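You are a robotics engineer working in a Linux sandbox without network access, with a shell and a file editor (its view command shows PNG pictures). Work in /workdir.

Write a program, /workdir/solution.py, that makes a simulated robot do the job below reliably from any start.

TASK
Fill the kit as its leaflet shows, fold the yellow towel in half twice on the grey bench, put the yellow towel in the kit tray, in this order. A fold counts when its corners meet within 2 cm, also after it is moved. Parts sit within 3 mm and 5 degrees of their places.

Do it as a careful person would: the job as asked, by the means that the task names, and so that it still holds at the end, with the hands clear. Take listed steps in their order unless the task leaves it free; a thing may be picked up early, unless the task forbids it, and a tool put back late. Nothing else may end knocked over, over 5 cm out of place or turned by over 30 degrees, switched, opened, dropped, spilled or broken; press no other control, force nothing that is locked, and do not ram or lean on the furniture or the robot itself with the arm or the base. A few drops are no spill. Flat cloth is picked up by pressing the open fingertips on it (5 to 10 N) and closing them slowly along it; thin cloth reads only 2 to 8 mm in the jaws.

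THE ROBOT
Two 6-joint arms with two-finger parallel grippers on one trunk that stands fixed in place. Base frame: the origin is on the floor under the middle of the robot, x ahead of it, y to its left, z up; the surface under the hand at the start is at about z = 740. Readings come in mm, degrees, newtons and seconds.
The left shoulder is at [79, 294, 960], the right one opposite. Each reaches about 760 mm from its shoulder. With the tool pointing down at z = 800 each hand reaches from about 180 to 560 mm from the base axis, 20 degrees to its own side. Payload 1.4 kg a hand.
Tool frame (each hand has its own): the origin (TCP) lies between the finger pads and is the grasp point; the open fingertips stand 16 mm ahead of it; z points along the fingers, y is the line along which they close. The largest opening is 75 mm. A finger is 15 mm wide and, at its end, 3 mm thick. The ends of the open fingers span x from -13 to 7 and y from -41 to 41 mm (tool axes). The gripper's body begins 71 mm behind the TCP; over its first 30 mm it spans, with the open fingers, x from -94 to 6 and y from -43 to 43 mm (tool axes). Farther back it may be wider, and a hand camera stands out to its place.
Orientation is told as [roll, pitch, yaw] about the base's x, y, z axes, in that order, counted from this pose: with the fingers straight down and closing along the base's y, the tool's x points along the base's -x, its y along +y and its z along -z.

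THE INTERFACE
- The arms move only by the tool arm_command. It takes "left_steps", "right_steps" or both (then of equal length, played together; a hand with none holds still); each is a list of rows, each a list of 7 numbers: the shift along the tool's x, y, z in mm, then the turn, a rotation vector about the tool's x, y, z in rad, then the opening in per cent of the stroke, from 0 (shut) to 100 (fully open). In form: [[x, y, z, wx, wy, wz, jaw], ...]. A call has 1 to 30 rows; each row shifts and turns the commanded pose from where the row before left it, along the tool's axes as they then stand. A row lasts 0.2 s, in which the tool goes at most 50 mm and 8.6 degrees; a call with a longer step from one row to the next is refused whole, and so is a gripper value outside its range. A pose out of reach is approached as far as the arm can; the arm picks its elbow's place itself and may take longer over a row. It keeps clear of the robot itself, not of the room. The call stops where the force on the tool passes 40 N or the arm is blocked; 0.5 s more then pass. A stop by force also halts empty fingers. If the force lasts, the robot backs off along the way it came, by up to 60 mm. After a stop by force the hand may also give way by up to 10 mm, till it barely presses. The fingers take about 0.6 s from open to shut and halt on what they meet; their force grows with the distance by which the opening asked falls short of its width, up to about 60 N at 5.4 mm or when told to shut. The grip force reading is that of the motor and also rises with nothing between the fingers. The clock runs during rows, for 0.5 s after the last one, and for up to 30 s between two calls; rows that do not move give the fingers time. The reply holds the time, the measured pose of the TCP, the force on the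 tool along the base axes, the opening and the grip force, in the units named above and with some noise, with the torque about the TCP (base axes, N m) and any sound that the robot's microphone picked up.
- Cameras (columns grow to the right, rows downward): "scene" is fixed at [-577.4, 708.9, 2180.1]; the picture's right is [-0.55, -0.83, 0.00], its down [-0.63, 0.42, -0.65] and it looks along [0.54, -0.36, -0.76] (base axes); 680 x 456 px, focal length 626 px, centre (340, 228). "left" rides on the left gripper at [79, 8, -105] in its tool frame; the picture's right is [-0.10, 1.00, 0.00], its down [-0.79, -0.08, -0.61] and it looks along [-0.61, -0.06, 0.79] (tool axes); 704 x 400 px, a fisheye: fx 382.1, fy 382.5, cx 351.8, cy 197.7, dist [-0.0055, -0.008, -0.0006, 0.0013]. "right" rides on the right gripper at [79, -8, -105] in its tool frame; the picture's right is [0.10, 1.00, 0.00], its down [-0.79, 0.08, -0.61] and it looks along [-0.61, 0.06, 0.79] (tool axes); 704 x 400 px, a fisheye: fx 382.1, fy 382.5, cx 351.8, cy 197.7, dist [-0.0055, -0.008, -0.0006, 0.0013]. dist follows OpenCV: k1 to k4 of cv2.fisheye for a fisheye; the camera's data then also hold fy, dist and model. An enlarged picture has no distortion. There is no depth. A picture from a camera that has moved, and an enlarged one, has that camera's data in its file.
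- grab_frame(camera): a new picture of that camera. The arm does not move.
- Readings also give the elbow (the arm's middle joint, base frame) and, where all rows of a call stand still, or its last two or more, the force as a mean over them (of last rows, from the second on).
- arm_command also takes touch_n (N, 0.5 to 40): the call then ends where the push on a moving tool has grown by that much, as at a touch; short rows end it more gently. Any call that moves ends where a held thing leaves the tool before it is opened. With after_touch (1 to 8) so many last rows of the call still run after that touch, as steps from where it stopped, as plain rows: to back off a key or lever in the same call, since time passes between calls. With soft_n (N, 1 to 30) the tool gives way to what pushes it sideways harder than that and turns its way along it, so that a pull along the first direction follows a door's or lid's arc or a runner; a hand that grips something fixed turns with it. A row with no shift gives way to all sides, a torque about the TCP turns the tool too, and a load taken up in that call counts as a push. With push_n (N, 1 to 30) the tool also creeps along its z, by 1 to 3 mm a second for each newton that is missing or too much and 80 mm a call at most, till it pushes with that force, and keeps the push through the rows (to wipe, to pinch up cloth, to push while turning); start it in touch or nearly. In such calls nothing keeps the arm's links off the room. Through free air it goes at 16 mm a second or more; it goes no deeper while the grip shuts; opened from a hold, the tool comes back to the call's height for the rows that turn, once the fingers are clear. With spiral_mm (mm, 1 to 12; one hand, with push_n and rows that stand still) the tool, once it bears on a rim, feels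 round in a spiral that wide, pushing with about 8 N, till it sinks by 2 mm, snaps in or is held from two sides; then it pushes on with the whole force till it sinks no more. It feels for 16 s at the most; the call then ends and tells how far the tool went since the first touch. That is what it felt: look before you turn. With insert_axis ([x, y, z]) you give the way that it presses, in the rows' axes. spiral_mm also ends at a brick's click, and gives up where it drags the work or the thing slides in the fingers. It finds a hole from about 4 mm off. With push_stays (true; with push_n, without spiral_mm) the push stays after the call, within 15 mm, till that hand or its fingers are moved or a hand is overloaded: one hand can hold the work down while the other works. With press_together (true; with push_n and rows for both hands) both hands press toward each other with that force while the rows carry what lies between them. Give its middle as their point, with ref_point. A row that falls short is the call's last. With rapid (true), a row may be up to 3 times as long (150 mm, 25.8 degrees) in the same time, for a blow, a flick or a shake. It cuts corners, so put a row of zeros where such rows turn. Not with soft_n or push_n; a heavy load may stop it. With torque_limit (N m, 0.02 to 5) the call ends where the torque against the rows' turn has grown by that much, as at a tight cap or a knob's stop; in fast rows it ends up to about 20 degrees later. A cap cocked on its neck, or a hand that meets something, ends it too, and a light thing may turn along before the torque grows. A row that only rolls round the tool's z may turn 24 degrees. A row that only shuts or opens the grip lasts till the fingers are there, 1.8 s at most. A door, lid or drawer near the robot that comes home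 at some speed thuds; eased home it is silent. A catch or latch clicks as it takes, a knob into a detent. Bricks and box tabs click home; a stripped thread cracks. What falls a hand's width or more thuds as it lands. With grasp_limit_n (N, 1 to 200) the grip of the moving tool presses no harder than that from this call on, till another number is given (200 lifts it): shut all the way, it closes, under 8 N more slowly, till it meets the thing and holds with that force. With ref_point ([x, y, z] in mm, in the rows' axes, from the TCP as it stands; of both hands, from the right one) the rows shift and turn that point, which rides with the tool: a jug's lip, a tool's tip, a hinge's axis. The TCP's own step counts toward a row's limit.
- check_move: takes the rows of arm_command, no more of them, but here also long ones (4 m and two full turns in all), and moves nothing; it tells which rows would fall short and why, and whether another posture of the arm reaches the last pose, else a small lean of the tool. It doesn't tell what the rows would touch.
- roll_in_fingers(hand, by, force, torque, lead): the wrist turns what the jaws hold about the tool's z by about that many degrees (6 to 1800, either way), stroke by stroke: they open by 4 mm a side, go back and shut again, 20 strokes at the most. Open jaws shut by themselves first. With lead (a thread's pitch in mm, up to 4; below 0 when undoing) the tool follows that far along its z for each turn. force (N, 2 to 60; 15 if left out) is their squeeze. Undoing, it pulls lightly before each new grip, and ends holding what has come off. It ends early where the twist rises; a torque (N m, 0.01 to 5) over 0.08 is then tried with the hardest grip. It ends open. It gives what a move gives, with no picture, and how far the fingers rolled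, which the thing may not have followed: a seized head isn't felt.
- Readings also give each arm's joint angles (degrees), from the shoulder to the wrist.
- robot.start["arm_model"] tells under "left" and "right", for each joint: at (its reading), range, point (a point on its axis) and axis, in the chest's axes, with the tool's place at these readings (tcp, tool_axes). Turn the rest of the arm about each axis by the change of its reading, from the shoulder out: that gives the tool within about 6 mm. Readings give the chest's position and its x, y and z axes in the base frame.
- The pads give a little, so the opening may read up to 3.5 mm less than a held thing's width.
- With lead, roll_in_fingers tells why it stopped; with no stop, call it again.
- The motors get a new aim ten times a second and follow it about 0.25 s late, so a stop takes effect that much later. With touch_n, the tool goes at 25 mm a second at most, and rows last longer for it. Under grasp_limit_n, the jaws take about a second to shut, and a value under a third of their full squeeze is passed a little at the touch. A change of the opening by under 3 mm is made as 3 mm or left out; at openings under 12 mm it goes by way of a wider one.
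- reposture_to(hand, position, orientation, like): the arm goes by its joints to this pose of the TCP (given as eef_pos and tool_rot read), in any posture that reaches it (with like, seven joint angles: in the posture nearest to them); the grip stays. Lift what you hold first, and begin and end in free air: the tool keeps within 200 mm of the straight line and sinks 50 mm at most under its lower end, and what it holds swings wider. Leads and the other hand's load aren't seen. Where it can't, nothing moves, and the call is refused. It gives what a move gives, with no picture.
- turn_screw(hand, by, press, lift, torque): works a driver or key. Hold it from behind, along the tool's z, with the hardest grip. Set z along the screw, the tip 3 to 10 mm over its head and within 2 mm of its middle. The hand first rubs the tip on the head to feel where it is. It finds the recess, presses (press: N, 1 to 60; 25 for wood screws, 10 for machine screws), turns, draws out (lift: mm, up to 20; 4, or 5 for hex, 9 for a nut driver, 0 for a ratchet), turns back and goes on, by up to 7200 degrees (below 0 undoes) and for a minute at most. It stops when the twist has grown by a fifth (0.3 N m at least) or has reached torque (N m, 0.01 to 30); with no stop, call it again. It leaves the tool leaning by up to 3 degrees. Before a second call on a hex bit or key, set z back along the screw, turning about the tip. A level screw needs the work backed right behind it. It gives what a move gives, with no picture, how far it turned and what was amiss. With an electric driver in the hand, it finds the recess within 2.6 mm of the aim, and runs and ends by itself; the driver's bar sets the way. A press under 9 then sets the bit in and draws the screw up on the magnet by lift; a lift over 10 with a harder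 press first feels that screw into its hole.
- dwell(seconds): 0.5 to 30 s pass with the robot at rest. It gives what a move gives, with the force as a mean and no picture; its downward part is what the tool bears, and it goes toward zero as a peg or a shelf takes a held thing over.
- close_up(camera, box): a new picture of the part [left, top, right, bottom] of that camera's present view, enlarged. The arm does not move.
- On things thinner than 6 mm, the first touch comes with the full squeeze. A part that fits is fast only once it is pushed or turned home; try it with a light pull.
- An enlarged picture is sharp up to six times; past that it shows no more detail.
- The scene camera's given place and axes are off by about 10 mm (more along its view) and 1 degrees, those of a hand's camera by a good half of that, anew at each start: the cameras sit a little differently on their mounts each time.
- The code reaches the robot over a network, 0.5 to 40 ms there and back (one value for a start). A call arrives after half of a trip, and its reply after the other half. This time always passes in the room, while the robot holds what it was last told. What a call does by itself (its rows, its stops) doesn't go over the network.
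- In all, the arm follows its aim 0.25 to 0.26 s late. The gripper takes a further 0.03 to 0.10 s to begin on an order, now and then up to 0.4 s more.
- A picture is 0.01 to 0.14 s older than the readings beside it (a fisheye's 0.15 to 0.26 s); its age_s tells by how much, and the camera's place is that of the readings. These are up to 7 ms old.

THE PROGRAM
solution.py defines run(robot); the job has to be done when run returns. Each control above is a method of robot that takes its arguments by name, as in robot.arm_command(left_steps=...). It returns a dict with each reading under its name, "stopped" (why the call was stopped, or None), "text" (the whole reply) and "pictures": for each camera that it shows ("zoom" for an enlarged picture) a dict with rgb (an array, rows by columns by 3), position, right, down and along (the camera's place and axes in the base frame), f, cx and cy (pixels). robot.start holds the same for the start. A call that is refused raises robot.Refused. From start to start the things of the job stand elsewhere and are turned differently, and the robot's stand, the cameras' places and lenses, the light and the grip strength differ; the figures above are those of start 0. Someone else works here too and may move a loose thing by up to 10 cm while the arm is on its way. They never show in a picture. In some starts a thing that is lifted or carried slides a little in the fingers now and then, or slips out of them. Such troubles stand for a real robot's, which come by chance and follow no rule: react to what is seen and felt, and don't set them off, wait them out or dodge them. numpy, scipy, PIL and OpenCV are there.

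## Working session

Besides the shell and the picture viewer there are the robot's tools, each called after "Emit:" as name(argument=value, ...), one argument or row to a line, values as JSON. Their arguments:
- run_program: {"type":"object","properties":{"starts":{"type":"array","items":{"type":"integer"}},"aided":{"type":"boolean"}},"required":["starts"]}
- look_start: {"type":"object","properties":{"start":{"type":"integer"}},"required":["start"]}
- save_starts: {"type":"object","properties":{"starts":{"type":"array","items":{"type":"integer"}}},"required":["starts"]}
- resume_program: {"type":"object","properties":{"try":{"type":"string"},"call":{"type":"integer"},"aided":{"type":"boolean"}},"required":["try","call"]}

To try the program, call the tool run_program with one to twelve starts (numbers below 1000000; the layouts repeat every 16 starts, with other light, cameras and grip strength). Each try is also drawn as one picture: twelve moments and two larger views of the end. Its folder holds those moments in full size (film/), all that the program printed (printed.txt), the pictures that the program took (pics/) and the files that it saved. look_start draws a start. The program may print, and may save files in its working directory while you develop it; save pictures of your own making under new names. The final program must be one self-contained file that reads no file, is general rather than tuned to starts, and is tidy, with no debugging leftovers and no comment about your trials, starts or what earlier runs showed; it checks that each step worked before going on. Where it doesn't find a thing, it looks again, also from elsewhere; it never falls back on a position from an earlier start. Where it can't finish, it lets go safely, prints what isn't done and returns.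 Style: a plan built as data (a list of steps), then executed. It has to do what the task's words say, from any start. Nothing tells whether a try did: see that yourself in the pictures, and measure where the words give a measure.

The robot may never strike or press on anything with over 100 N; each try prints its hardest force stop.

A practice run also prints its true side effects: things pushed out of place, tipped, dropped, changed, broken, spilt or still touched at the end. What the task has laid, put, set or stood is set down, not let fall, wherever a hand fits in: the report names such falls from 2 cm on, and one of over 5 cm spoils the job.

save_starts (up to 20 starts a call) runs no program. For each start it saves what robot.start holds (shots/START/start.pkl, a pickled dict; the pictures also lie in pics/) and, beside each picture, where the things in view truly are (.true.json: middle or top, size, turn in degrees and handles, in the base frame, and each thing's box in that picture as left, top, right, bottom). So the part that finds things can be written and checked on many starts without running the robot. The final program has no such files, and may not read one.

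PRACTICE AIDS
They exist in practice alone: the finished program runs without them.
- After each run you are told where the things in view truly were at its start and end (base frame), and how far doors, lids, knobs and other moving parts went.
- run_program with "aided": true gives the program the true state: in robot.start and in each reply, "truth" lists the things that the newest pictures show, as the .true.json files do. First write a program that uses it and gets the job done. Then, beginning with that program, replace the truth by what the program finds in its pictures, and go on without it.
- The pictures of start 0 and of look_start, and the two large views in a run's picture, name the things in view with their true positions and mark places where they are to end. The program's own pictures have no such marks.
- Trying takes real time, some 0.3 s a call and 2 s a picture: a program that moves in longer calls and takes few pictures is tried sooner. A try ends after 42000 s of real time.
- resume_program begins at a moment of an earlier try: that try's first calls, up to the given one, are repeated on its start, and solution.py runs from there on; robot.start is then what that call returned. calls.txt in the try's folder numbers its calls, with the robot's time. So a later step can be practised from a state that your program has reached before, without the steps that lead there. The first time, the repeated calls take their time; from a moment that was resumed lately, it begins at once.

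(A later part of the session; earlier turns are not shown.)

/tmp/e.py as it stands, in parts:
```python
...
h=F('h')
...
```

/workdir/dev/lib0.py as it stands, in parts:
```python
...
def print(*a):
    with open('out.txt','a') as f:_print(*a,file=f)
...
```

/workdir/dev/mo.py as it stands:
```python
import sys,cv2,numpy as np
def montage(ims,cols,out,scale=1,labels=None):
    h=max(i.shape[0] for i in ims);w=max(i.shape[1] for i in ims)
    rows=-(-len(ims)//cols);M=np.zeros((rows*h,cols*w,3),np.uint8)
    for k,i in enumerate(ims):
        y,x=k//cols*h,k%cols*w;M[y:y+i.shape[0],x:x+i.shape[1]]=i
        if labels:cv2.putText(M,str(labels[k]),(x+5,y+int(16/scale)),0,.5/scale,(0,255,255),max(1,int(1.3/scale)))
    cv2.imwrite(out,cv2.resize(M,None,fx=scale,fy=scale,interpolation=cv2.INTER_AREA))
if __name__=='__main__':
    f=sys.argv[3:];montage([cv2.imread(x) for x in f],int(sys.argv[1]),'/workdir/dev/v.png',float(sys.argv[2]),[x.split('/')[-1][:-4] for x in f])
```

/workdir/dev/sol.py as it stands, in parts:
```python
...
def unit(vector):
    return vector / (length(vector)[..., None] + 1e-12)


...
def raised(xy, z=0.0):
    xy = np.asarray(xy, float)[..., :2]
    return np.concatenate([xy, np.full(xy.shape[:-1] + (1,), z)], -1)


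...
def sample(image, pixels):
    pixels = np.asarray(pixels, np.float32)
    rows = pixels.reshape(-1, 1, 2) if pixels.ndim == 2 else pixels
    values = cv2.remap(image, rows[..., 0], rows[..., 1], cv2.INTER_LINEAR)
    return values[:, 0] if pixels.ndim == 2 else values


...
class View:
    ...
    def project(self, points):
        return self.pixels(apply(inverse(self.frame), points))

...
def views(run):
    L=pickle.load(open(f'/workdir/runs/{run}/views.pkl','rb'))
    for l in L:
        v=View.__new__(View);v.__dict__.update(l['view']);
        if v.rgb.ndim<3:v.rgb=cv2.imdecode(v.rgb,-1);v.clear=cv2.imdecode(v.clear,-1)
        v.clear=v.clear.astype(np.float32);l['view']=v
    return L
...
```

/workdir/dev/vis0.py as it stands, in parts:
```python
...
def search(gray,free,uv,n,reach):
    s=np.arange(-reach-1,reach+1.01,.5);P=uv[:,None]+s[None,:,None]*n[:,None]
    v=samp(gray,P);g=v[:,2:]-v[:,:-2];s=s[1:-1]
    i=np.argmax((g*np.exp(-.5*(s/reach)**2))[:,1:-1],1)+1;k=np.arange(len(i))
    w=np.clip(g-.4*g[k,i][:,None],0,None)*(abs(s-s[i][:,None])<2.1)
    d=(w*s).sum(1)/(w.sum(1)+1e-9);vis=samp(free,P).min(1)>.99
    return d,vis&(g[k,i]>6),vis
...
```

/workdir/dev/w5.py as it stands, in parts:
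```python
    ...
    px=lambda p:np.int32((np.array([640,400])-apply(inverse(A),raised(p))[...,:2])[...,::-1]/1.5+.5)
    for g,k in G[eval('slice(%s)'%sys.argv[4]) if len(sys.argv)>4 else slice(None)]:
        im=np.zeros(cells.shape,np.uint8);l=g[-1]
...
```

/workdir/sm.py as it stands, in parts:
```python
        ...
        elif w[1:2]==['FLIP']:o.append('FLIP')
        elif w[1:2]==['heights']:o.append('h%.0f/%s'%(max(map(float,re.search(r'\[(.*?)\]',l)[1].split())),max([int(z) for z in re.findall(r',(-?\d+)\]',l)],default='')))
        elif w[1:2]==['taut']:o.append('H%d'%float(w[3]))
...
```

View /workdir/dev/v.png

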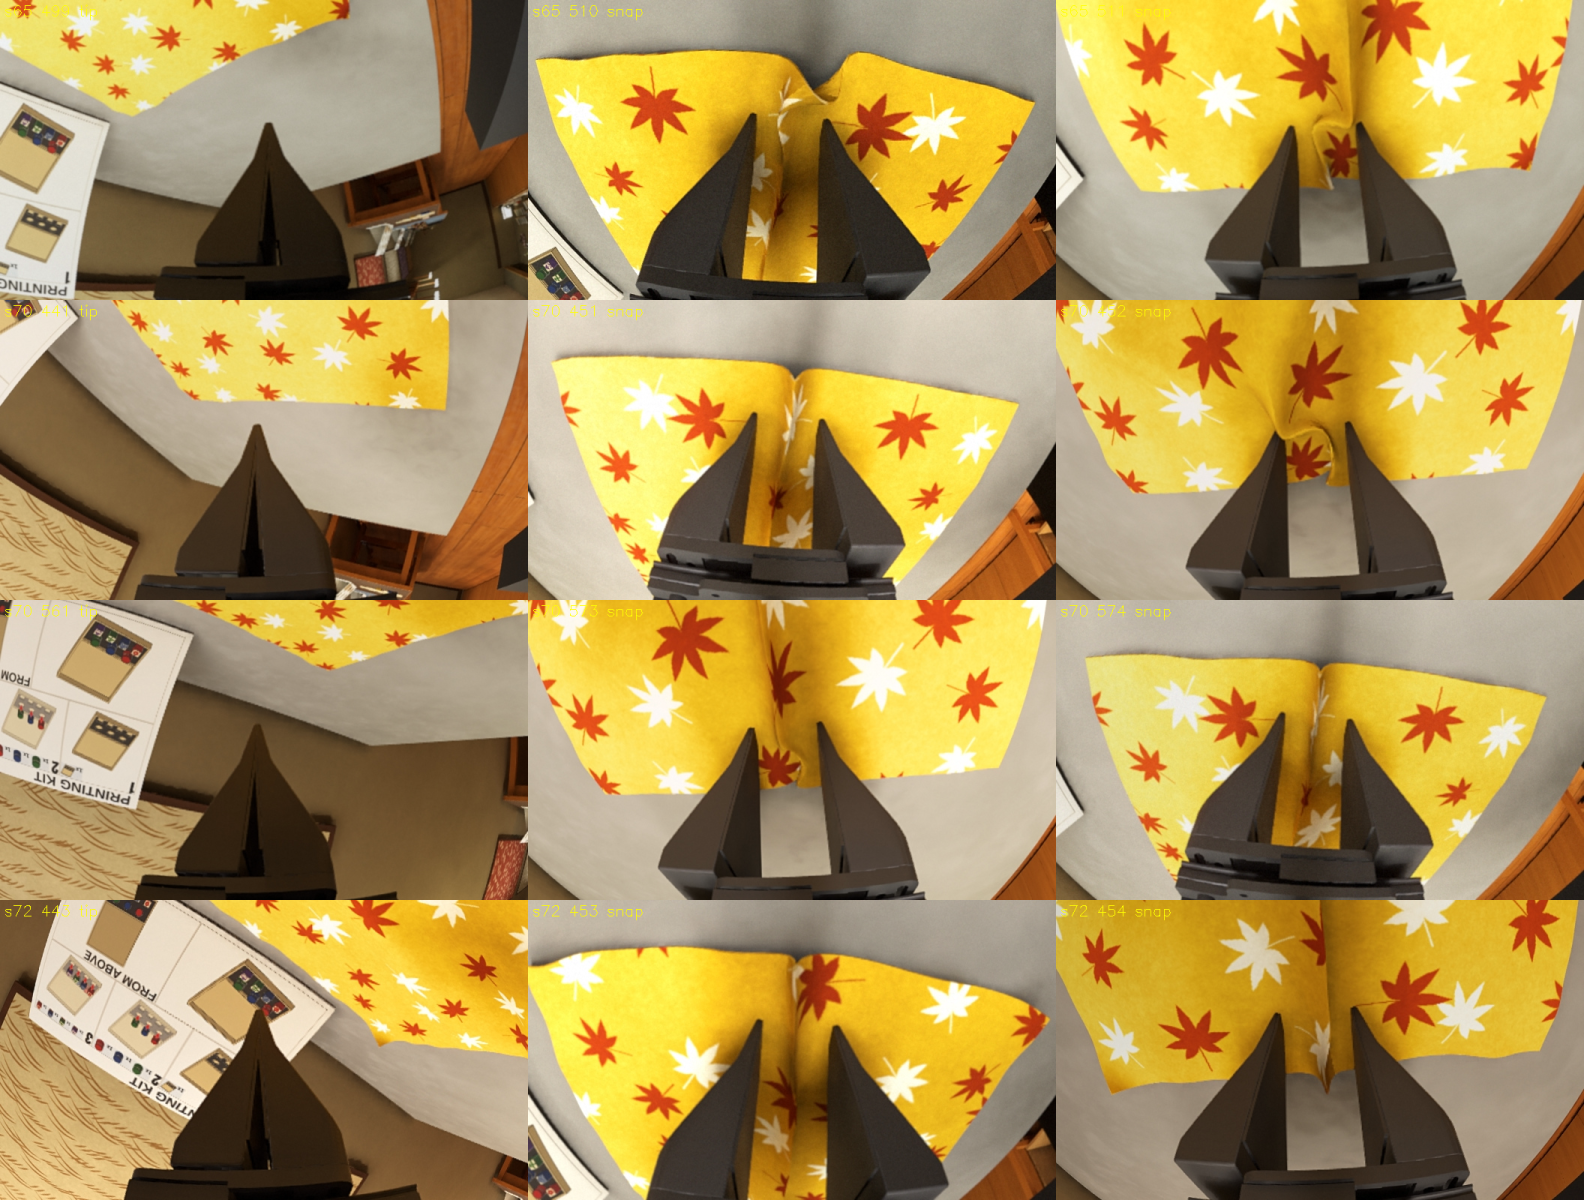

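```bash
cd /workdir/dev && cat w9.py; python3 w9.py '^1(5[5-9]|6[0-5])' | cut -c1-130
```

```text
import sys,os,re,numpy as np
for r in sorted(os.listdir('/workdir/runs')):
    if not re.search(sys.argv[1],r):continue
    L=open(f'/workdir/runs/{r}/out.txt').read().split('\n')
    for i,l in enumerate(L):
        if ' F1 ' in l:
            c=np.array(eval(l.split(' ')[-1]));j=i-1;st=[]
            while j>i-8 and ' press ' not in L[j]:
                m=re.search(r'row (\d+) (.)',L[j]);st+=[m[1]+m[2]] if m else [];j-=1
            h=np.array(eval(next(x for x in L[i:] if ' lifted ' in x).split(' ')[-1]))
            print(r[:3],r[9:],re.search(r"F1 (\[.*?\])",l)[1].replace(' ',''),'x',abs(c[:,0]),'y',abs(c[:,1]),'z',h[:,2],L[i-1].split('pinch')[-1].replace("'",''),st[::-1],L[j].split('press')[1] if len(sys.argv)>2 else '')
158 1 ['l',84,-3,0,'r',84,0,0] x [136 130 133 132] y [168 170 164 164] z [31 36 34 34]  l, 2.5 r, 2.5 [] 
158 10 ['l',83,0,0,'r',83,3,0] x [139 129 138 133] y [170 168 163 166] z [39 34 25 25]  l, 2.5 r, 2.5 [] 
158 11 ['l',86,0,0,'r',86,6,0] x [153 146 151 141] y [158 159 156 156] z [25 29 26 23]  l, 2.4 r, 2.4 ['10l'] 
158 12 ['r',97,0,0,'l',97,0,0] x [136 133 128 113] y [166 165 166 165] z [33 28 55 51]  r, 2.4 l, 2.6 [] 
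158 14 ['r',95,0,0,'l',95,0,0] x [134 134 135 127] y [165 164 167 162] z [33 34 34 37]  r, 2.3 l, 2.3 [] 
158 3 ['l',80,0,0,'r',80,3,0] x [129 135 143 140] y [175 178 159 155] z [31 32 28 53]  l, 2.4 r, 2.4 ['8l'] 
158 6 ['l',83,-3,0,'r',83,0,0] x [134 137 133 137] y [172 172 164 165] z [37 36 29 29]  l, 2.4 r, 2.4 [] 
158 7 ['l',83,-3,0,'r',83,0,0] x [135 133 139 131] y [164 170 166 169] z [32 31 27 31]  l, 2.3 r, 2.5 [] 
159 11 ['r',96,3,0,'l',96,0,0] x [148 145 148 145] y [158 160 162 156] z [24 28 28 28]  r, 2.4 l, 2.4 [] 
159 12 ['l',88,0,0,'r',88,0,0] x [132 130 138 127] y [170 163 169 165] z [35 42 31 34]  l, 2.4 r, 2.4 [] 
159 13 ['r',92,0,0,'l',92,0,0] x [134 134 129 138] y [166 168 168 166] z [31 31 32 35]  r, 2.3 l, 2.6 [] 
159 14 ['l',82,0,0,'r',82,3,0] x [130 137 136 127] y [168 164 168 159] z [39 35 35 39]  l, 2.3 r, 2.3 [] 
159 15 ['l',95,0,0,'r',95,0,0] x [128 137 135 134] y [169 159 170 166] z [31 33 29 36]  l, 2.3 r, 2.3 [] 
159 4 ['r',95,0,0,'l',95,0,0] x [134 131 132 134] y [165 171 165 166] z [32 38 33 35]  r, 2.4 l, 2.4 [] 
159 6 ['r',-74,-3,0,'l',-74,0,0] x [135 135 135 131] y [165 165 167 168] z [26 27 29 32]  r, 2.4 l, 2.4 [] 
159 7 ['r',93,0,0,'l',93,-3,0] x [151 145 120 147] y [156 159 167 146] z [23 36 49 24]  r, 2.7 l, 2.5 ['10l'] 
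160 0 ['r',93,0,0,'l',93,0,0] x [127 138 143 101] y [160 175 161 135] z [29 28 39 55]  r, 2.4 l, 2.2 ['3l', '6l'] 
165 33 ['l',-78,0,0,'r',-78,-3,0] x [141 134 132 135] y [168 168 169 168] z [32 32 32 33]  l, 2.4 r, 2.4 [] 
165 35 ['r',80,3,0,'l',80,0,0] x [135 132 133 135] y [165 167 167 167] z [32 35 30 31]  r, 2.6 l, 2.3 [] 
165 36 ['l',-77,6,0,'r',-77,0,0] x [145 132 146 149] y [162 136 158 158] z [26 35 22 24]  l, 2.5 r, 2.7 ['9l'] 
165 38 ['r',87,0,0,'l',87,0,0] x [105 136 132 138] y [182 168 168 151] z [59 30 30 31]  r, 2.5 l, 2.5 [] 
165 40 ['r',84,0,0,'l',84,-3,0] x [129 136 130 131] y [171 167 170 162] z [36 31 33 40]  r, 2.6 l, 2.6 [] 
165 41 ['l',78,0,0,'r',78,3,0] x [133 138 120 134] y [169 163 174 165] z [34 34 53 35]  l, 3.2 r, 2.5 [] 
165 41 ['l',-77,0,0,'r',-77,0,0] x [131 134 101 132] y [166 151 177 166] z [35 35 58 34]  l, 2.5 r, 2.5 [] 
165 42 ['r',96,3,0,'l',96,0,0] x [146 147 147 148] y [158 155 159 160] z [30 27 24 28]  r, 2.5 l, 2.5 ['9r'] 
165 45 ['l',87,0,0,'r',87,0,0] x [134 135 132 129] y [172 171 166 157] z [31 33 29 43]  l, 2.3 r, 2.3 [] 
165 46 ['r',92,0,0,'l',92,0,0] x [133 137 132 133] y [167 168 170 167] z [42 38 33 34]  r, 2.4 l, 2.4 [] 
```

```bash
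cd /workdir/dev && cat > w12.py <<'E'
import sys,os,re,numpy as np
R=[]
for r in sorted(os.listdir('/workdir/runs')):
    if not re.search(sys.argv[1],r) or not os.path.exists(f'/workdir/runs/{r}/out.txt'):continue
    L=open(f'/workdir/runs/{r}/out.txt').read().split('\n')
    for i,l in enumerate(L):
        if ' F1 ' in l:
            try:
                c=np.array(eval(l.split(' ')[-1]));h=np.array(eval(next(x for x in L[i:] if ' lifted ' in x).split(' ')[-1]))
                t=eval(re.search(r"F1 (\[.*?\])",l)[1]);tp=np.array(eval(re.search(r"\] (\[\[.*?\]\])",l)[1]))
            except Exception as e:continue
            for k,(s,a) in enumerate(((1,'l'),(-1,'r'))):
                yaw=t[t.index(a)+1];m=s*c[:,1]>0;hem=np.median(abs(c[:,1]))
                R.append((round(s*(tp[k,1]+3*np.sign(yaw))-(167.5 if hem>162.5 else 157.5)*.75),r[:3],r[9:],a,yaw,tp[k],'hem',hem,abs(c[m,1]),'x',abs(c[m,0]),'z',h[m,2],'BAD'*int(h[m,2].max()>46)))
for q in sorted(R,key=lambda q:q[0]):print(*q)
E
python3 w12.py '^1(5[5-9]|6[0-9])'
```

```text
-268 158 1 r 84 [ -0. 139.   1.] hem 166.0 [164 164] x [133 132] z [34 34] 
-264 158 7 r 83 [ -0. 135.   0.] hem 167.5 [166 169] x [139 131] z [27 31] 
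-262 167 69 r 88 [  4. 133.   4.] hem 167.5 [169 161] x [138 134] z [29 35] 
-261 158 3 r 80 [  2. 132.  -1.] hem 167.0 [159 155] x [143 140] z [28 53] BAD
-261 158 6 r 83 [  2. 132.  -0.] hem 168.5 [164 165] x [133 137] z [29 29] 
-261 159 14 r 82 [  2. 132.  -1.] hem 166.0 [168 159] x [136 127] z [35 39] 
-261 159 15 r 95 [  6. 132.   1.] hem 167.5 [170 166] x [135 134] z [29 36] 
-261 165 33 l -78 [   1. -132.    0.] hem 168.0 [168 168] x [141 134] z [32 32] 
-261 165 41 l -77 [   2. -132.    2.] hem 166.0 [166 151] x [131 134] z [35 35] 
-261 167 70 r 85 [  1. 132.   9.] hem 169.0 [169 169] x [135 126] z [49 34] BAD
-260 158 10 r 83 [ -5. 131.  -1.] hem 167.0 [163 166] x [138 133] z [25 25] 
-260 159 12 r 88 [  3. 131.   1.] hem 167.0 [169 165] x [138 127] z [31 34] 
-260 165 41 r 78 [  1. 131.   1.] hem 167.0 [174 165] x [120 134] z [53 35] BAD
-259 165 41 r -77 [ -0. 136.   0.] hem 166.0 [177 166] x [101 132] z [58 34] BAD
-259 165 45 r 87 [ -1. 130.  -0.] hem 168.5 [166 157] x [132 129] z [29 43] 
-257 158 3 l 80 [  -1. -134.   -3.] hem 167.0 [175 178] x [129 135] z [31 32] 
-257 159 12 l 88 [   4. -134.    2.] hem 167.0 [170 163] x [132 130] z [35 42] 
-257 159 14 l 82 [   2. -134.    1.] hem 166.0 [168 164] x [130 137] z [39 35] 
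-257 159 15 l 95 [  -1. -134.    0.] hem 167.5 [169 159] x [128 137] z [31 33] 
-257 167 64 r 88 [ -1. 128.  12.] hem 167.0 [167 161] x [138 123] z [30 41] 
-256 165 33 r -78 [ -1. 133.   1.] hem 168.0 [169 168] x [132 135] z [32 33] 
-255 158 10 l 83 [   4. -132.    4.] hem 167.0 [170 168] x [139 129] z [39 34] 
-255 158 6 l 83 [  -2. -132.    3.] hem 168.5 [172 172] x [134 137] z [37 36] 
-255 167 64 l 88 [  -4. -132.   13.] hem 167.0 [167 169] x [137 138] z [36 29] 
-254 165 41 l 78 [   4. -131.    3.] hem 167.0 [169 163] x [133 138] z [34 34] 
-253 158 1 l 84 [   1. -130.    2.] hem 166.0 [168 170] x [136 130] z [31 36] 
-253 158 7 l 83 [   2. -130.    1.] hem 167.5 [164 170] x [135 133] z [32 31] 
-253 165 45 l 87 [   6. -130.    2.] hem 168.5 [172 171] x [134 135] z [31 33] 
-253 167 69 l 88 [  -0. -130.   10.] hem 167.5 [169 166] x [127 144] z [39 33] 
-252 167 70 l 85 [   0. -129.    9.] hem 169.0 [167 169] x [136 142] z [29 26] 
-243 165 36 l -77 [   3. -122.    3.] hem 158.0 [136 158] x [132 146] z [35 22] 
-242 158 11 r 86 [  1. 121.   0.] hem 157.0 [158 156] x [153 141] z [25 23] 
-238 158 11 l 86 [  -5. -123.    2.] hem 157.0 [159 156] x [146 151] z [29 26] 
-236 165 36 r -77 [ -3. 121.   2.] hem 158.0 [162 158] x [145 149] z [26 24] 
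-2 159 7 r 93 [   1. -119.   -0.] hem 157.5 [159 167] x [145 120] z [36 49] BAD
0 159 4 r 95 [  -1. -129.    1.] hem 165.5 [165 171] x [134 131] z [32 38] 
1 158 14 r 95 [  -2. -130.   -2.] hem 164.5 [165 164] x [134 134] z [33 34] 
1 159 6 l -74 [ -0. 130.   3.] hem 166.0 [165 165] x [135 135] z [26 27] 
2 159 11 r 96 [  -4. -123.    0.] hem 159.0 [160 162] x [145 148] z [28 28] 
2 167 68 r 90 [  -4. -131.    8.] hem 169.0 [170 161] x [132 141] z [35 37] 
3 158 12 r 97 [   2. -132.    1.] hem 165.5 [166 165] x [136 133] z [33 28] 
3 159 13 r 92 [  -5. -132.    0.] hem 167.0 [168 166] x [129 138] z [32 35] 
3 165 46 r 92 [  -2. -132.    0.] hem 167.5 [167 168] x [133 137] z [42 38] 
3 167 65 r 86 [   1. -132.    7.] hem 163.5 [156 160] x [138 139] z [37 33] 
3 167 70 r 90 [  -5. -132.    5.] hem 167.0 [171 160] x [130 145] z [34 32] 
3 167 74 r 87 [   1. -132.    6.] hem 167.0 [164 168] x [137 139] z [36 33] 
4 165 38 r 87 [   0. -133.    0.] hem 168.0 [182 168] x [105 136] z [59 30] BAD
5 165 35 r 80 [  -1. -134.    2.] hem 167.0 [165 167] x [135 132] z [32 35] 
5 165 42 r 96 [   3. -126.   -0.] hem 158.5 [155 159] x [147 147] z [27 24] 
6 165 40 r 84 [   2. -135.    1.] hem 168.5 [171 167] x [129 136] z [36 31] 
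7 158 12 l 97 [  1. 130.   2.] hem 165.5 [166 165] x [128 113] z [55 51] BAD
7 159 11 l 96 [ -0. 122.   2.] hem 159.0 [158 156] x [148 145] z [24 28] 
7 159 7 l 93 [ -1. 122.   1.] hem 157.5 [156 146] x [151 147] z [23 24] 
7 167 72 r 90 [  -1. -136.    8.] hem 166.5 [171 167] x [134 135] z [31 34] 
7 167 74 l 87 [  1. 130.   6.] hem 167.0 [166 171] x [134 138] z [34 33] 
8 159 4 l 95 [  0. 131.   1.] hem 165.5 [165 166] x [132 134] z [33 35] 
9 165 38 l 87 [  1. 132.   2.] hem 168.0 [168 151] x [132 138] z [30 31] 
9 165 42 l 96 [ -2. 124.   0.] hem 158.5 [158 160] x [146 148] z [30 28] 
9 167 70 l 90 [  7. 132.  10.] hem 167.0 [177 163] x [124 134] z [51 38] BAD
10 165 35 l 80 [  2. 133.   0.] hem 167.0 [167 167] x [133 135] z [30 31] 
10 165 46 l 92 [  0. 133.   1.] hem 167.5 [170 167] x [132 133] z [33 34] 
11 159 13 l 92 [ -2. 134.   1.] hem 167.0 [166 168] x [134 134] z [31 31] 
11 159 6 r -74 [  -2. -134.    0.] hem 166.0 [167 168] x [135 131] z [29 32] 
11 165 40 l 84 [ -3. 134.  -1.] hem 168.5 [170 162] x [130 131] z [33 40] 
11 167 65 l 86 [  1. 134.  13.] hem 163.5 [176 167] x [131  90] z [57 76] BAD
11 167 72 l 90 [  0. 134.   4.] hem 166.5 [166 156] x [137 127] z [35 42] 
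12 160 0 r 93 [  -6. -133.    1.] hem 160.5 [160 175] x [127 138] z [29 28] 
12 167 68 l 90 [ -2. 135.   7.] hem 169.0 [173 168] x [140 133] z [30 35] 
13 158 14 l 95 [ -1. 136.   1.] hem 164.5 [167 162] x [135 127] z [34 37] 
18 160 0 l 93 [ -4. 133.   1.] hem 160.5 [161 135] x [143 101] z [39 55] BAD
```

```bash
cd /workdir/dev && cat > v9.py <<'E'
import sys,os
exec(open('/workdir/dev/sol.py').read())
from mo import montage
ims=[];lab=[]
for r in sorted(os.listdir('/workdir/runs')):
    if not re.search(sys.argv[1],r):continue
    L=open(f'/workdir/runs/{r}/out.txt').read().split('\n');V=None
    for i,l in enumerate(L):
        if ' tent ' in l:
            n=int(l.split(':')[0]);V=V or views(r)
            try:h=np.array(eval(next(x for x in L[i:] if ' lifted ' in x).split(' ')[-1]))[:,2]
            except:h=''
            for q in V:
                if n<q['n']<=n+2:
                    im=np.ascontiguousarray(q['view'].rgb[:330,200:500,::-1]);ims.append(im);lab.append(f"s{r[9:]} {h}")
montage(ims,int(sys.argv[2]),'v.png',float(sys.argv[3]),lab)
E
python3 v9.py ^167 4 1.3
```

```text
(no output)
```

View /workdir/dev/v.png

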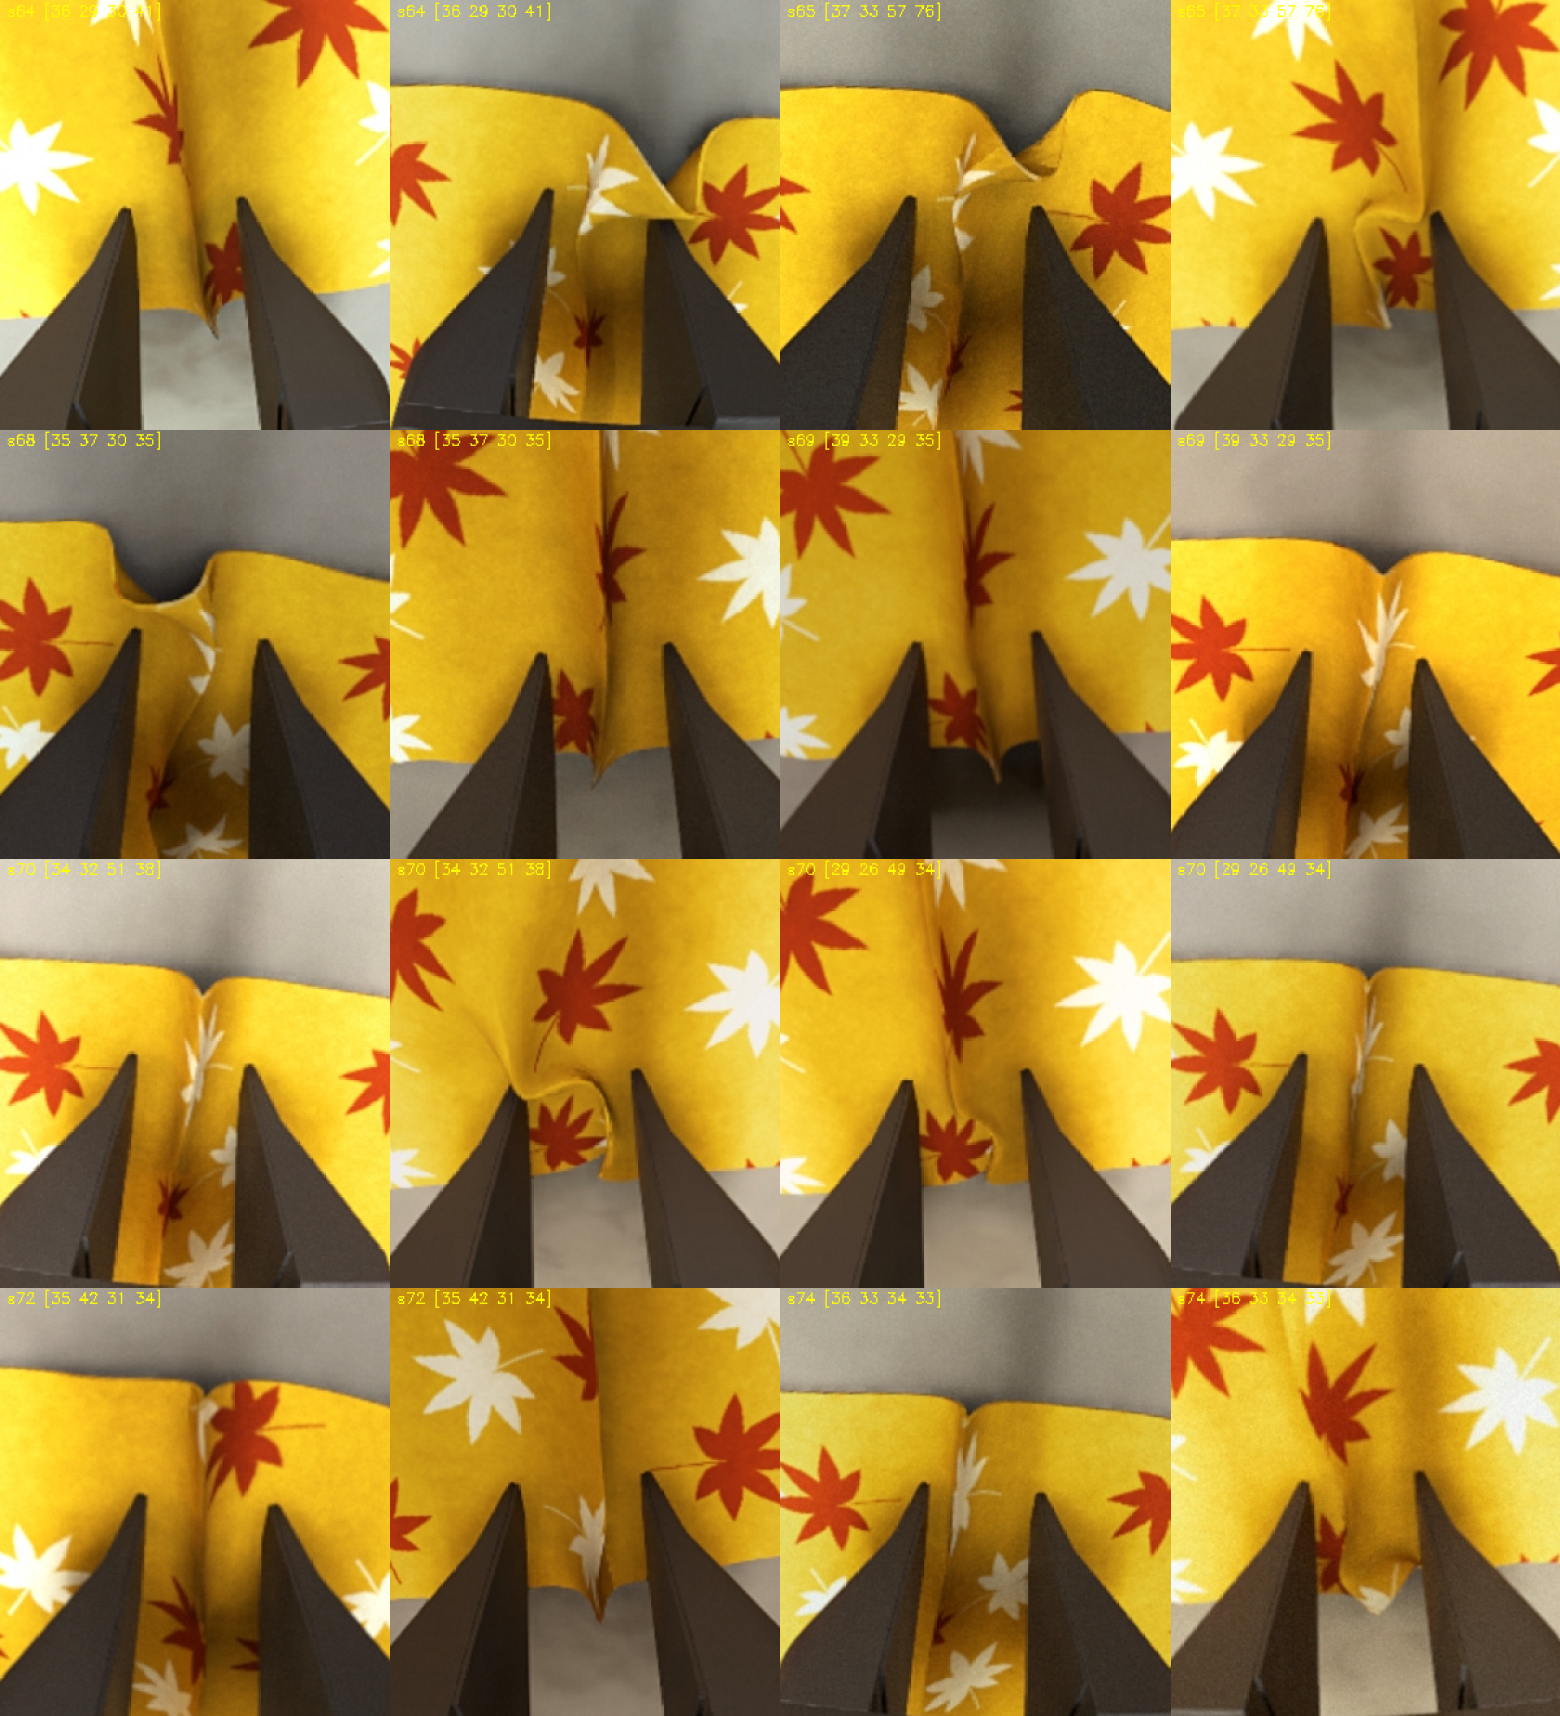

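```bash
cd /workdir && for r in 167_start65 167_start70 165_start41; do echo == $r; awk '/corners do not meet/{p=26} p>0{print; p--}' runs/$r/out.txt | grep -v "CP \|release\|press\|real time\|FAIL\|free\| open " | cut -c1-200; done
```

```text
== 167_start65
533: shape 0.47 [5. 20.] 2 [150. 334.] 7 [-1, 4, 6, 7] [[74,-143,1],[84,-144,1],[69,190,1],[30,168,1]]
533: pair [27. -89. 21. 130.] 219 182 ['r', 80, 24, 0, 'l', -76, 0, 0]
541: STOP stopped in row 9 left hand: the held thing left the tool; the commanded pose is now the measured one
542: pinch 'r', 2.3 'l', 4.9
544: taut 248.70 231.98
545: bar [[-0., -112., 304.], [-2., 111., 308.]] [[-53,31,114],[-34,143,271],[-15,-162,271],[0,-142,298]]
545: hung 4.6/10.3N z304 2.3/11.2N z308 [[-152,22,114],[-171,-90,271],[-189,215,271],[-204,195,298]]
546: laid 4.3/9.9N z54 2.3/11.4N z55 [[-4,69,1],[110,-111,19],[109,218,24],[99,195,52]]
559: shape 0.48 [67. 57.] 170 [167. 327.] 37 [[-4,69,1],[123,-114,1],[172,212,1],[102,176,1]]
560: pair [39. 175. 42. -62.] 237 1 ['l', 79, -6, 0, 'r', -77, 0, 0]
567: STOP stopped in row 10 left hand: the held thing left the tool; the commanded pose is now the measured one
568: pinch 'l', 5.8 'r', 11.6
569: wad 3.2
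572: taut 285.79 260.17
573: bar [[-4., 128., 301.], [-2., -125., 300.]] [[-9,-26,199],[-1,-178,252],[4,151,202],[-7,166,238]]
573: hung 5.5/9.9N z301 3.2/28.8N z300 [[226,26,199],[234,-126,252],[240,203,202],[229,218,238]]
574: laid 5.2/9.4N z55 3.2/28.8N z55 [[12,13,3],[-64,-110,1],[28,197,1],[-42,208,1]]
== 167_start70
472: shape 0.49 [-26. 211.] -3 [156. 342.] 18 [2, 3, 17, 9] [[40,37,5],[43,46,1],[38,383,1],[41,369,3]]
472: pair [-9. 96. -12. 327.] 231 181 ['r', 79, 18, 0, 'l', -77, 0, 0]
480: STOP stopped in row 11 right hand: the held thing left the tool; the commanded pose is now the measured one
481: pinch 'r', 2.2 'l', 2.4
483: taut 253.48 241.02
484: bar [[0., -117., 304.], [1., 116., 308.]] [[-4,162,328],[39,151,59],[1,-166,70],[-23,-145,262]]
484: hung 2.3/11.5N z304 2.2/11.9N z308 [[-221,89,328],[-264,101,59],[-222,417,70],[-199,396,262]]
485: laid 2.3/12.0N z53 2.2/11.3N z57 [[82,79,71],[-163,94,1],[-136,423,1],[88,392,6]]
496: shape 0.75 [1. 269.] 163 [240. 333.] 6 [7, 5, 4, 8] [[68,77,1],[-161,145,1],[-64,462,1],[163,386,1]]
497: slacks [54.9 56.3] [-12, -14, -15, -1]
497: smooth ['l', 19, 0, 0, 'r', 19, 9, 0] 62 [-44. -2. 35. -41.] 28, 28
501: stroked 0.0/39.9N z4 0.0/38.1N z1 [[110,60,19],[-155,131,1],[-79,456,1],[143,378,1]]
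503: brushed 0.0/39.8N z2 0.0/38.2N z1 [[120,41,1],[-155,122,1],[-79,444,1],[140,372,1]]
509: shape 0.8 [8. 245.] 167 [265. 328.] 29 [34, -3, 7, -19] [[117,40,1],[-155,122,1],[-78,444,1],[143,371,1]]
509: slacks [71.6 9.8] [-9, -14, -16, -16]
509: smooth ['r', 129, 0, 0, 'l', -51, 24, 0] 78 [-13. -36. 23. 44.] 28, 28
514: stroked 0.0/40.7N z8 0.0/38.3N z1 [[114,61,1],[-155,103,1],[-77,431,1],[162,391,1]]
516: brushed 0.0/40.2N z12 0.0/37.4N z-0 [[137,92,1],[-123,148,1],[-44,462,1],[194,421,1]]
526: shape 0.77 [45. 280.] 171 [241. 330.] 27 [6, 4, -11, -1] [[139,93,1],[-123,148,1],[-44,462,1],[188,423,1]]
594: shape 0.49 [-32. 213.] 0 [154. 336.] 10 [0, 4, 9, 2] [[46,46,3],[48,53,1],[9,389,1],[36,381,1]]
594: pair [-9. 102. -15. 330.] 228 182 ['r', 80, 18, 0, 'l', -76, 0, 0]
602: STOP stopped in row 11 left hand: the held thing left the tool; the commanded pose is now the measured one
603: pinch 'r', 0.0 'l', 2.4
610: pinch 'r', 12.5
611: wad 4.4
613: taut 252.18 235.47
614: bar [[1., -116., 304.], [0., 114., 306.]] [[-10,152,308],[1,147,310],[-40,-37,97],[-20,-150,263]]
614: hung 2.4/12.5N z304 4.3/29.5N z306 [[-215,99,308],[-226,104,310],[-183,288,97],[-201,401,263]]
615: laid 2.4/11.8N z54 4.3/29.1N z55 [[90,96,57],[78,101,59],[-41,250,1],[96,397,7]]
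630: shape 0.38 [77. 244.] 170 [99. 332.] 85 [[110,97,2],[97,120,3],[-39,267,1],[160,396,1]]
631: pair [66. 353. 42. 122.] 232 -6 ['l', 72, -9, 0, 'r', -84, 0, 0]
638: STOP stopped in row 11 right hand: the held thing left the tool; the commanded pose is now the measured one
639: pinch 'l', 2.2 'r', 1.9
642: taut 274.34 254.59
643: bar [[-4., 124., 300.], [-1., -125., 301.]] [[-8,-165,250],[27,-94,91],[-10,159,137],[27,134,161]]
== 165_start41
363: shape 0.49 [14. 72.] -2 [154. 344.] 26 [0, 2, 20, 9] [[85,-102,6],[85,-89,4],[67,247,4],[64,226,4]]
363: pair [48. -63. 33. 207.] 270 183 ['r', 81, 0, 0, 'l', -75, 6, 0]
371: STOP stopped in row 11 left hand: the held thing left the tool; the commanded pose is now the measured one
372: pinch 'r', 12.0 'l', 2.8
373: wad 5.0
376: taut 316.17 296.93
377: bar [[-1., -145., 305.], [-1., 146., 302.]] [[-15,176,288],[-16,160,283],[-60,-34,81],[-22,-159,291]]
377: hung 2.8/12.3N z305 4.8/28.5N z302 [[-182,-71,288],[-182,-55,283],[-140,140,81],[-180,264,291]]
378: laid 2.8/12.4N z53 4.5/27.9N z53 [[114,-68,36],[115,-53,30],[-19,96,1],[107,268,34]]
388: shape 0.41 [82. 96.] 177 [125. 326.] 61 [[136,-71,1],[136,-50,1],[-12,119,4],[149,259,5]]
389: pair [32. 161. 98. -34.] 206 19 ['l', 87, 0, 0, 'r', -59, -15, 0]
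397: STOP stopped in row 11 right hand: the held thing left the tool; the commanded pose is now the measured one
398: pinch 'l', 2.0 'r', 5.0
401: taut 251.26 235.45
402: bar [[-2., 114., 301.], [-1., -111., 302.]] [[4,-157,314],[21,-135,305],[6,108,245],[32,121,153]]
402: hung 2.0/12.4N z301 5.0/12.0N z302 [[246,-46,314],[263,-24,305],[245,219,245],[270,233,153]]
403: laid 2.0/12.6N z55 5.0/11.0N z53 [[-48,-55,56],[-41,-32,41],[-72,206,3],[99,203,2]]
```

```bash
cd /workdir/dev && cat vc.py; cat > v10.py <<'E'
import sys,os
exec(open('/workdir/dev/sol.py').read())
from mo import montage
ims=[];lab=[]
for a in sys.argv[3:]:
    r=a.split(':')[0];sl=eval('slice(%s)'%(a.split(':')+['None'])[1]);r='%s_start%s'%tuple(r.split('/'))
    L=open(f'/workdir/runs/{r}/out.txt').read().split('\n');V=[l for l in views(r) if l['tag']=='towel'];j=0;I=[];B=[]
    for k,l in enumerate(V):
        if 'shape' not in l:continue
        c=(l['shape'].min(0)+l['shape'].max(0))/2;S=1.5;N=300
        g=raised(c+S*(N/2-np.stack(np.meshgrid(np.arange(N),np.arange(N),indexing='ij'),-1)),3)
        im=np.zeros((N,N,3),np.uint8);best=np.zeros((N,N))
        for q in V[j:k+1]:
            v=q['view'];p=v.project(g);ok=(sample(v.clear,p)>.5)*unit(v.eye-g)[...,2]+.01;m=ok>best;im[m]=sample(np.float32(v.rgb),p)[m][:,::-1];best=np.maximum(best,ok)
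        j=k+1;px=lambda p:tuple(int(x) for x in (N/2-(np.array(p[:2])-c)/S)[::-1])
        i=next(i for i,x in enumerate(L) if ' shape ' in x and int(x.split(':')[0])>=l['n']);C=eval(L[i].split(' ')[-1])
        for n,p in enumerate(C):cv2.circle(im,px(p),4,(255,0,0),-1);cv2.putText(im,str(n),px(p),0,.6,(255,0,0),2)
        t=''
        for x in L[i+1:i+5]:
            if ' shape ' in x:break
            if ' pair ' in x:
                e=np.array(re.search(r'\[(.*?)\]',x)[1].split(),float).reshape(2,2);t='H';[cv2.circle(im,px(p),8,(0,130,0),2) for p in e];break
            if ' trail ' in x:
                e=np.array(re.findall(r'\[(.*?)\]',x)[1].split(),float);t='T';cv2.circle(im,px(e),10,(200,0,200),2);break
        I.append(im);B.append(f"s{r[9:]} {l['n']} {L[i].split()[2]} {t}")
    ims+=I[sl];lab+=B[sl]
montage(ims,int(sys.argv[1]),'v.png',float(sys.argv[2]),lab)
E
python3 v10.py 7 .9 167/71 167/77 167/73
```

```text
# vc.py run from to cols scale : top-down warps of a clean run's pictures
import sys,glob,json
exec(open('/workdir/dev/sol.py').read())
from mo import montage
def pics(r,a=0,b=9999):
    for n,f in sorted((int(f.split('/')[-1].split('_')[0]),f) for f in glob.glob(f'/workdir/runs/{r}/pics/*.json')):
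        if a<=n<=b and 'scene' not in f and 'zoom' not in f:yield n,View({**json.load(open(f)),'rgb':cv2.imread(f[:-4]+'png')[...,::-1]})
def top(v,h=215,step=2):
    P=raised(grid([100,-450],[800,750],5),742);c=v.colours(P)[0].astype(float);m=(c[...,1]>.72*c[...,0])&(c[...,2]<.62*c[...,1])&(c[...,0]>170)&(P[...,0]<720)&(P[...,1]>-400)
    m=ndimage.binary_opening(m,iterations=2);l,_=ndimage.label(m);s=np.bincount(l.ravel(),minlength=2)[1:]
    if s.max()<350:return None
    q=P[l==np.argmax(s)+1][:,:2];mid=(q.min(0)+q.max(0))/2
    return v.colours(raised(grid(mid-h,mid+h,step),742))[0][::-1,::-1,::-1]
if __name__=='__main__':
    ims=[];lab=[];last=0
    for n,v in pics(sys.argv[1],int(sys.argv[2]),int(sys.argv[3])):
        if n-last>4:
            t=top(v)
            if t is None:continue
            ims.append(t);lab.append(n)
        last=n
    montage(ims,int(sys.argv[4]),'v.png',float(sys.argv[5]),lab)
```

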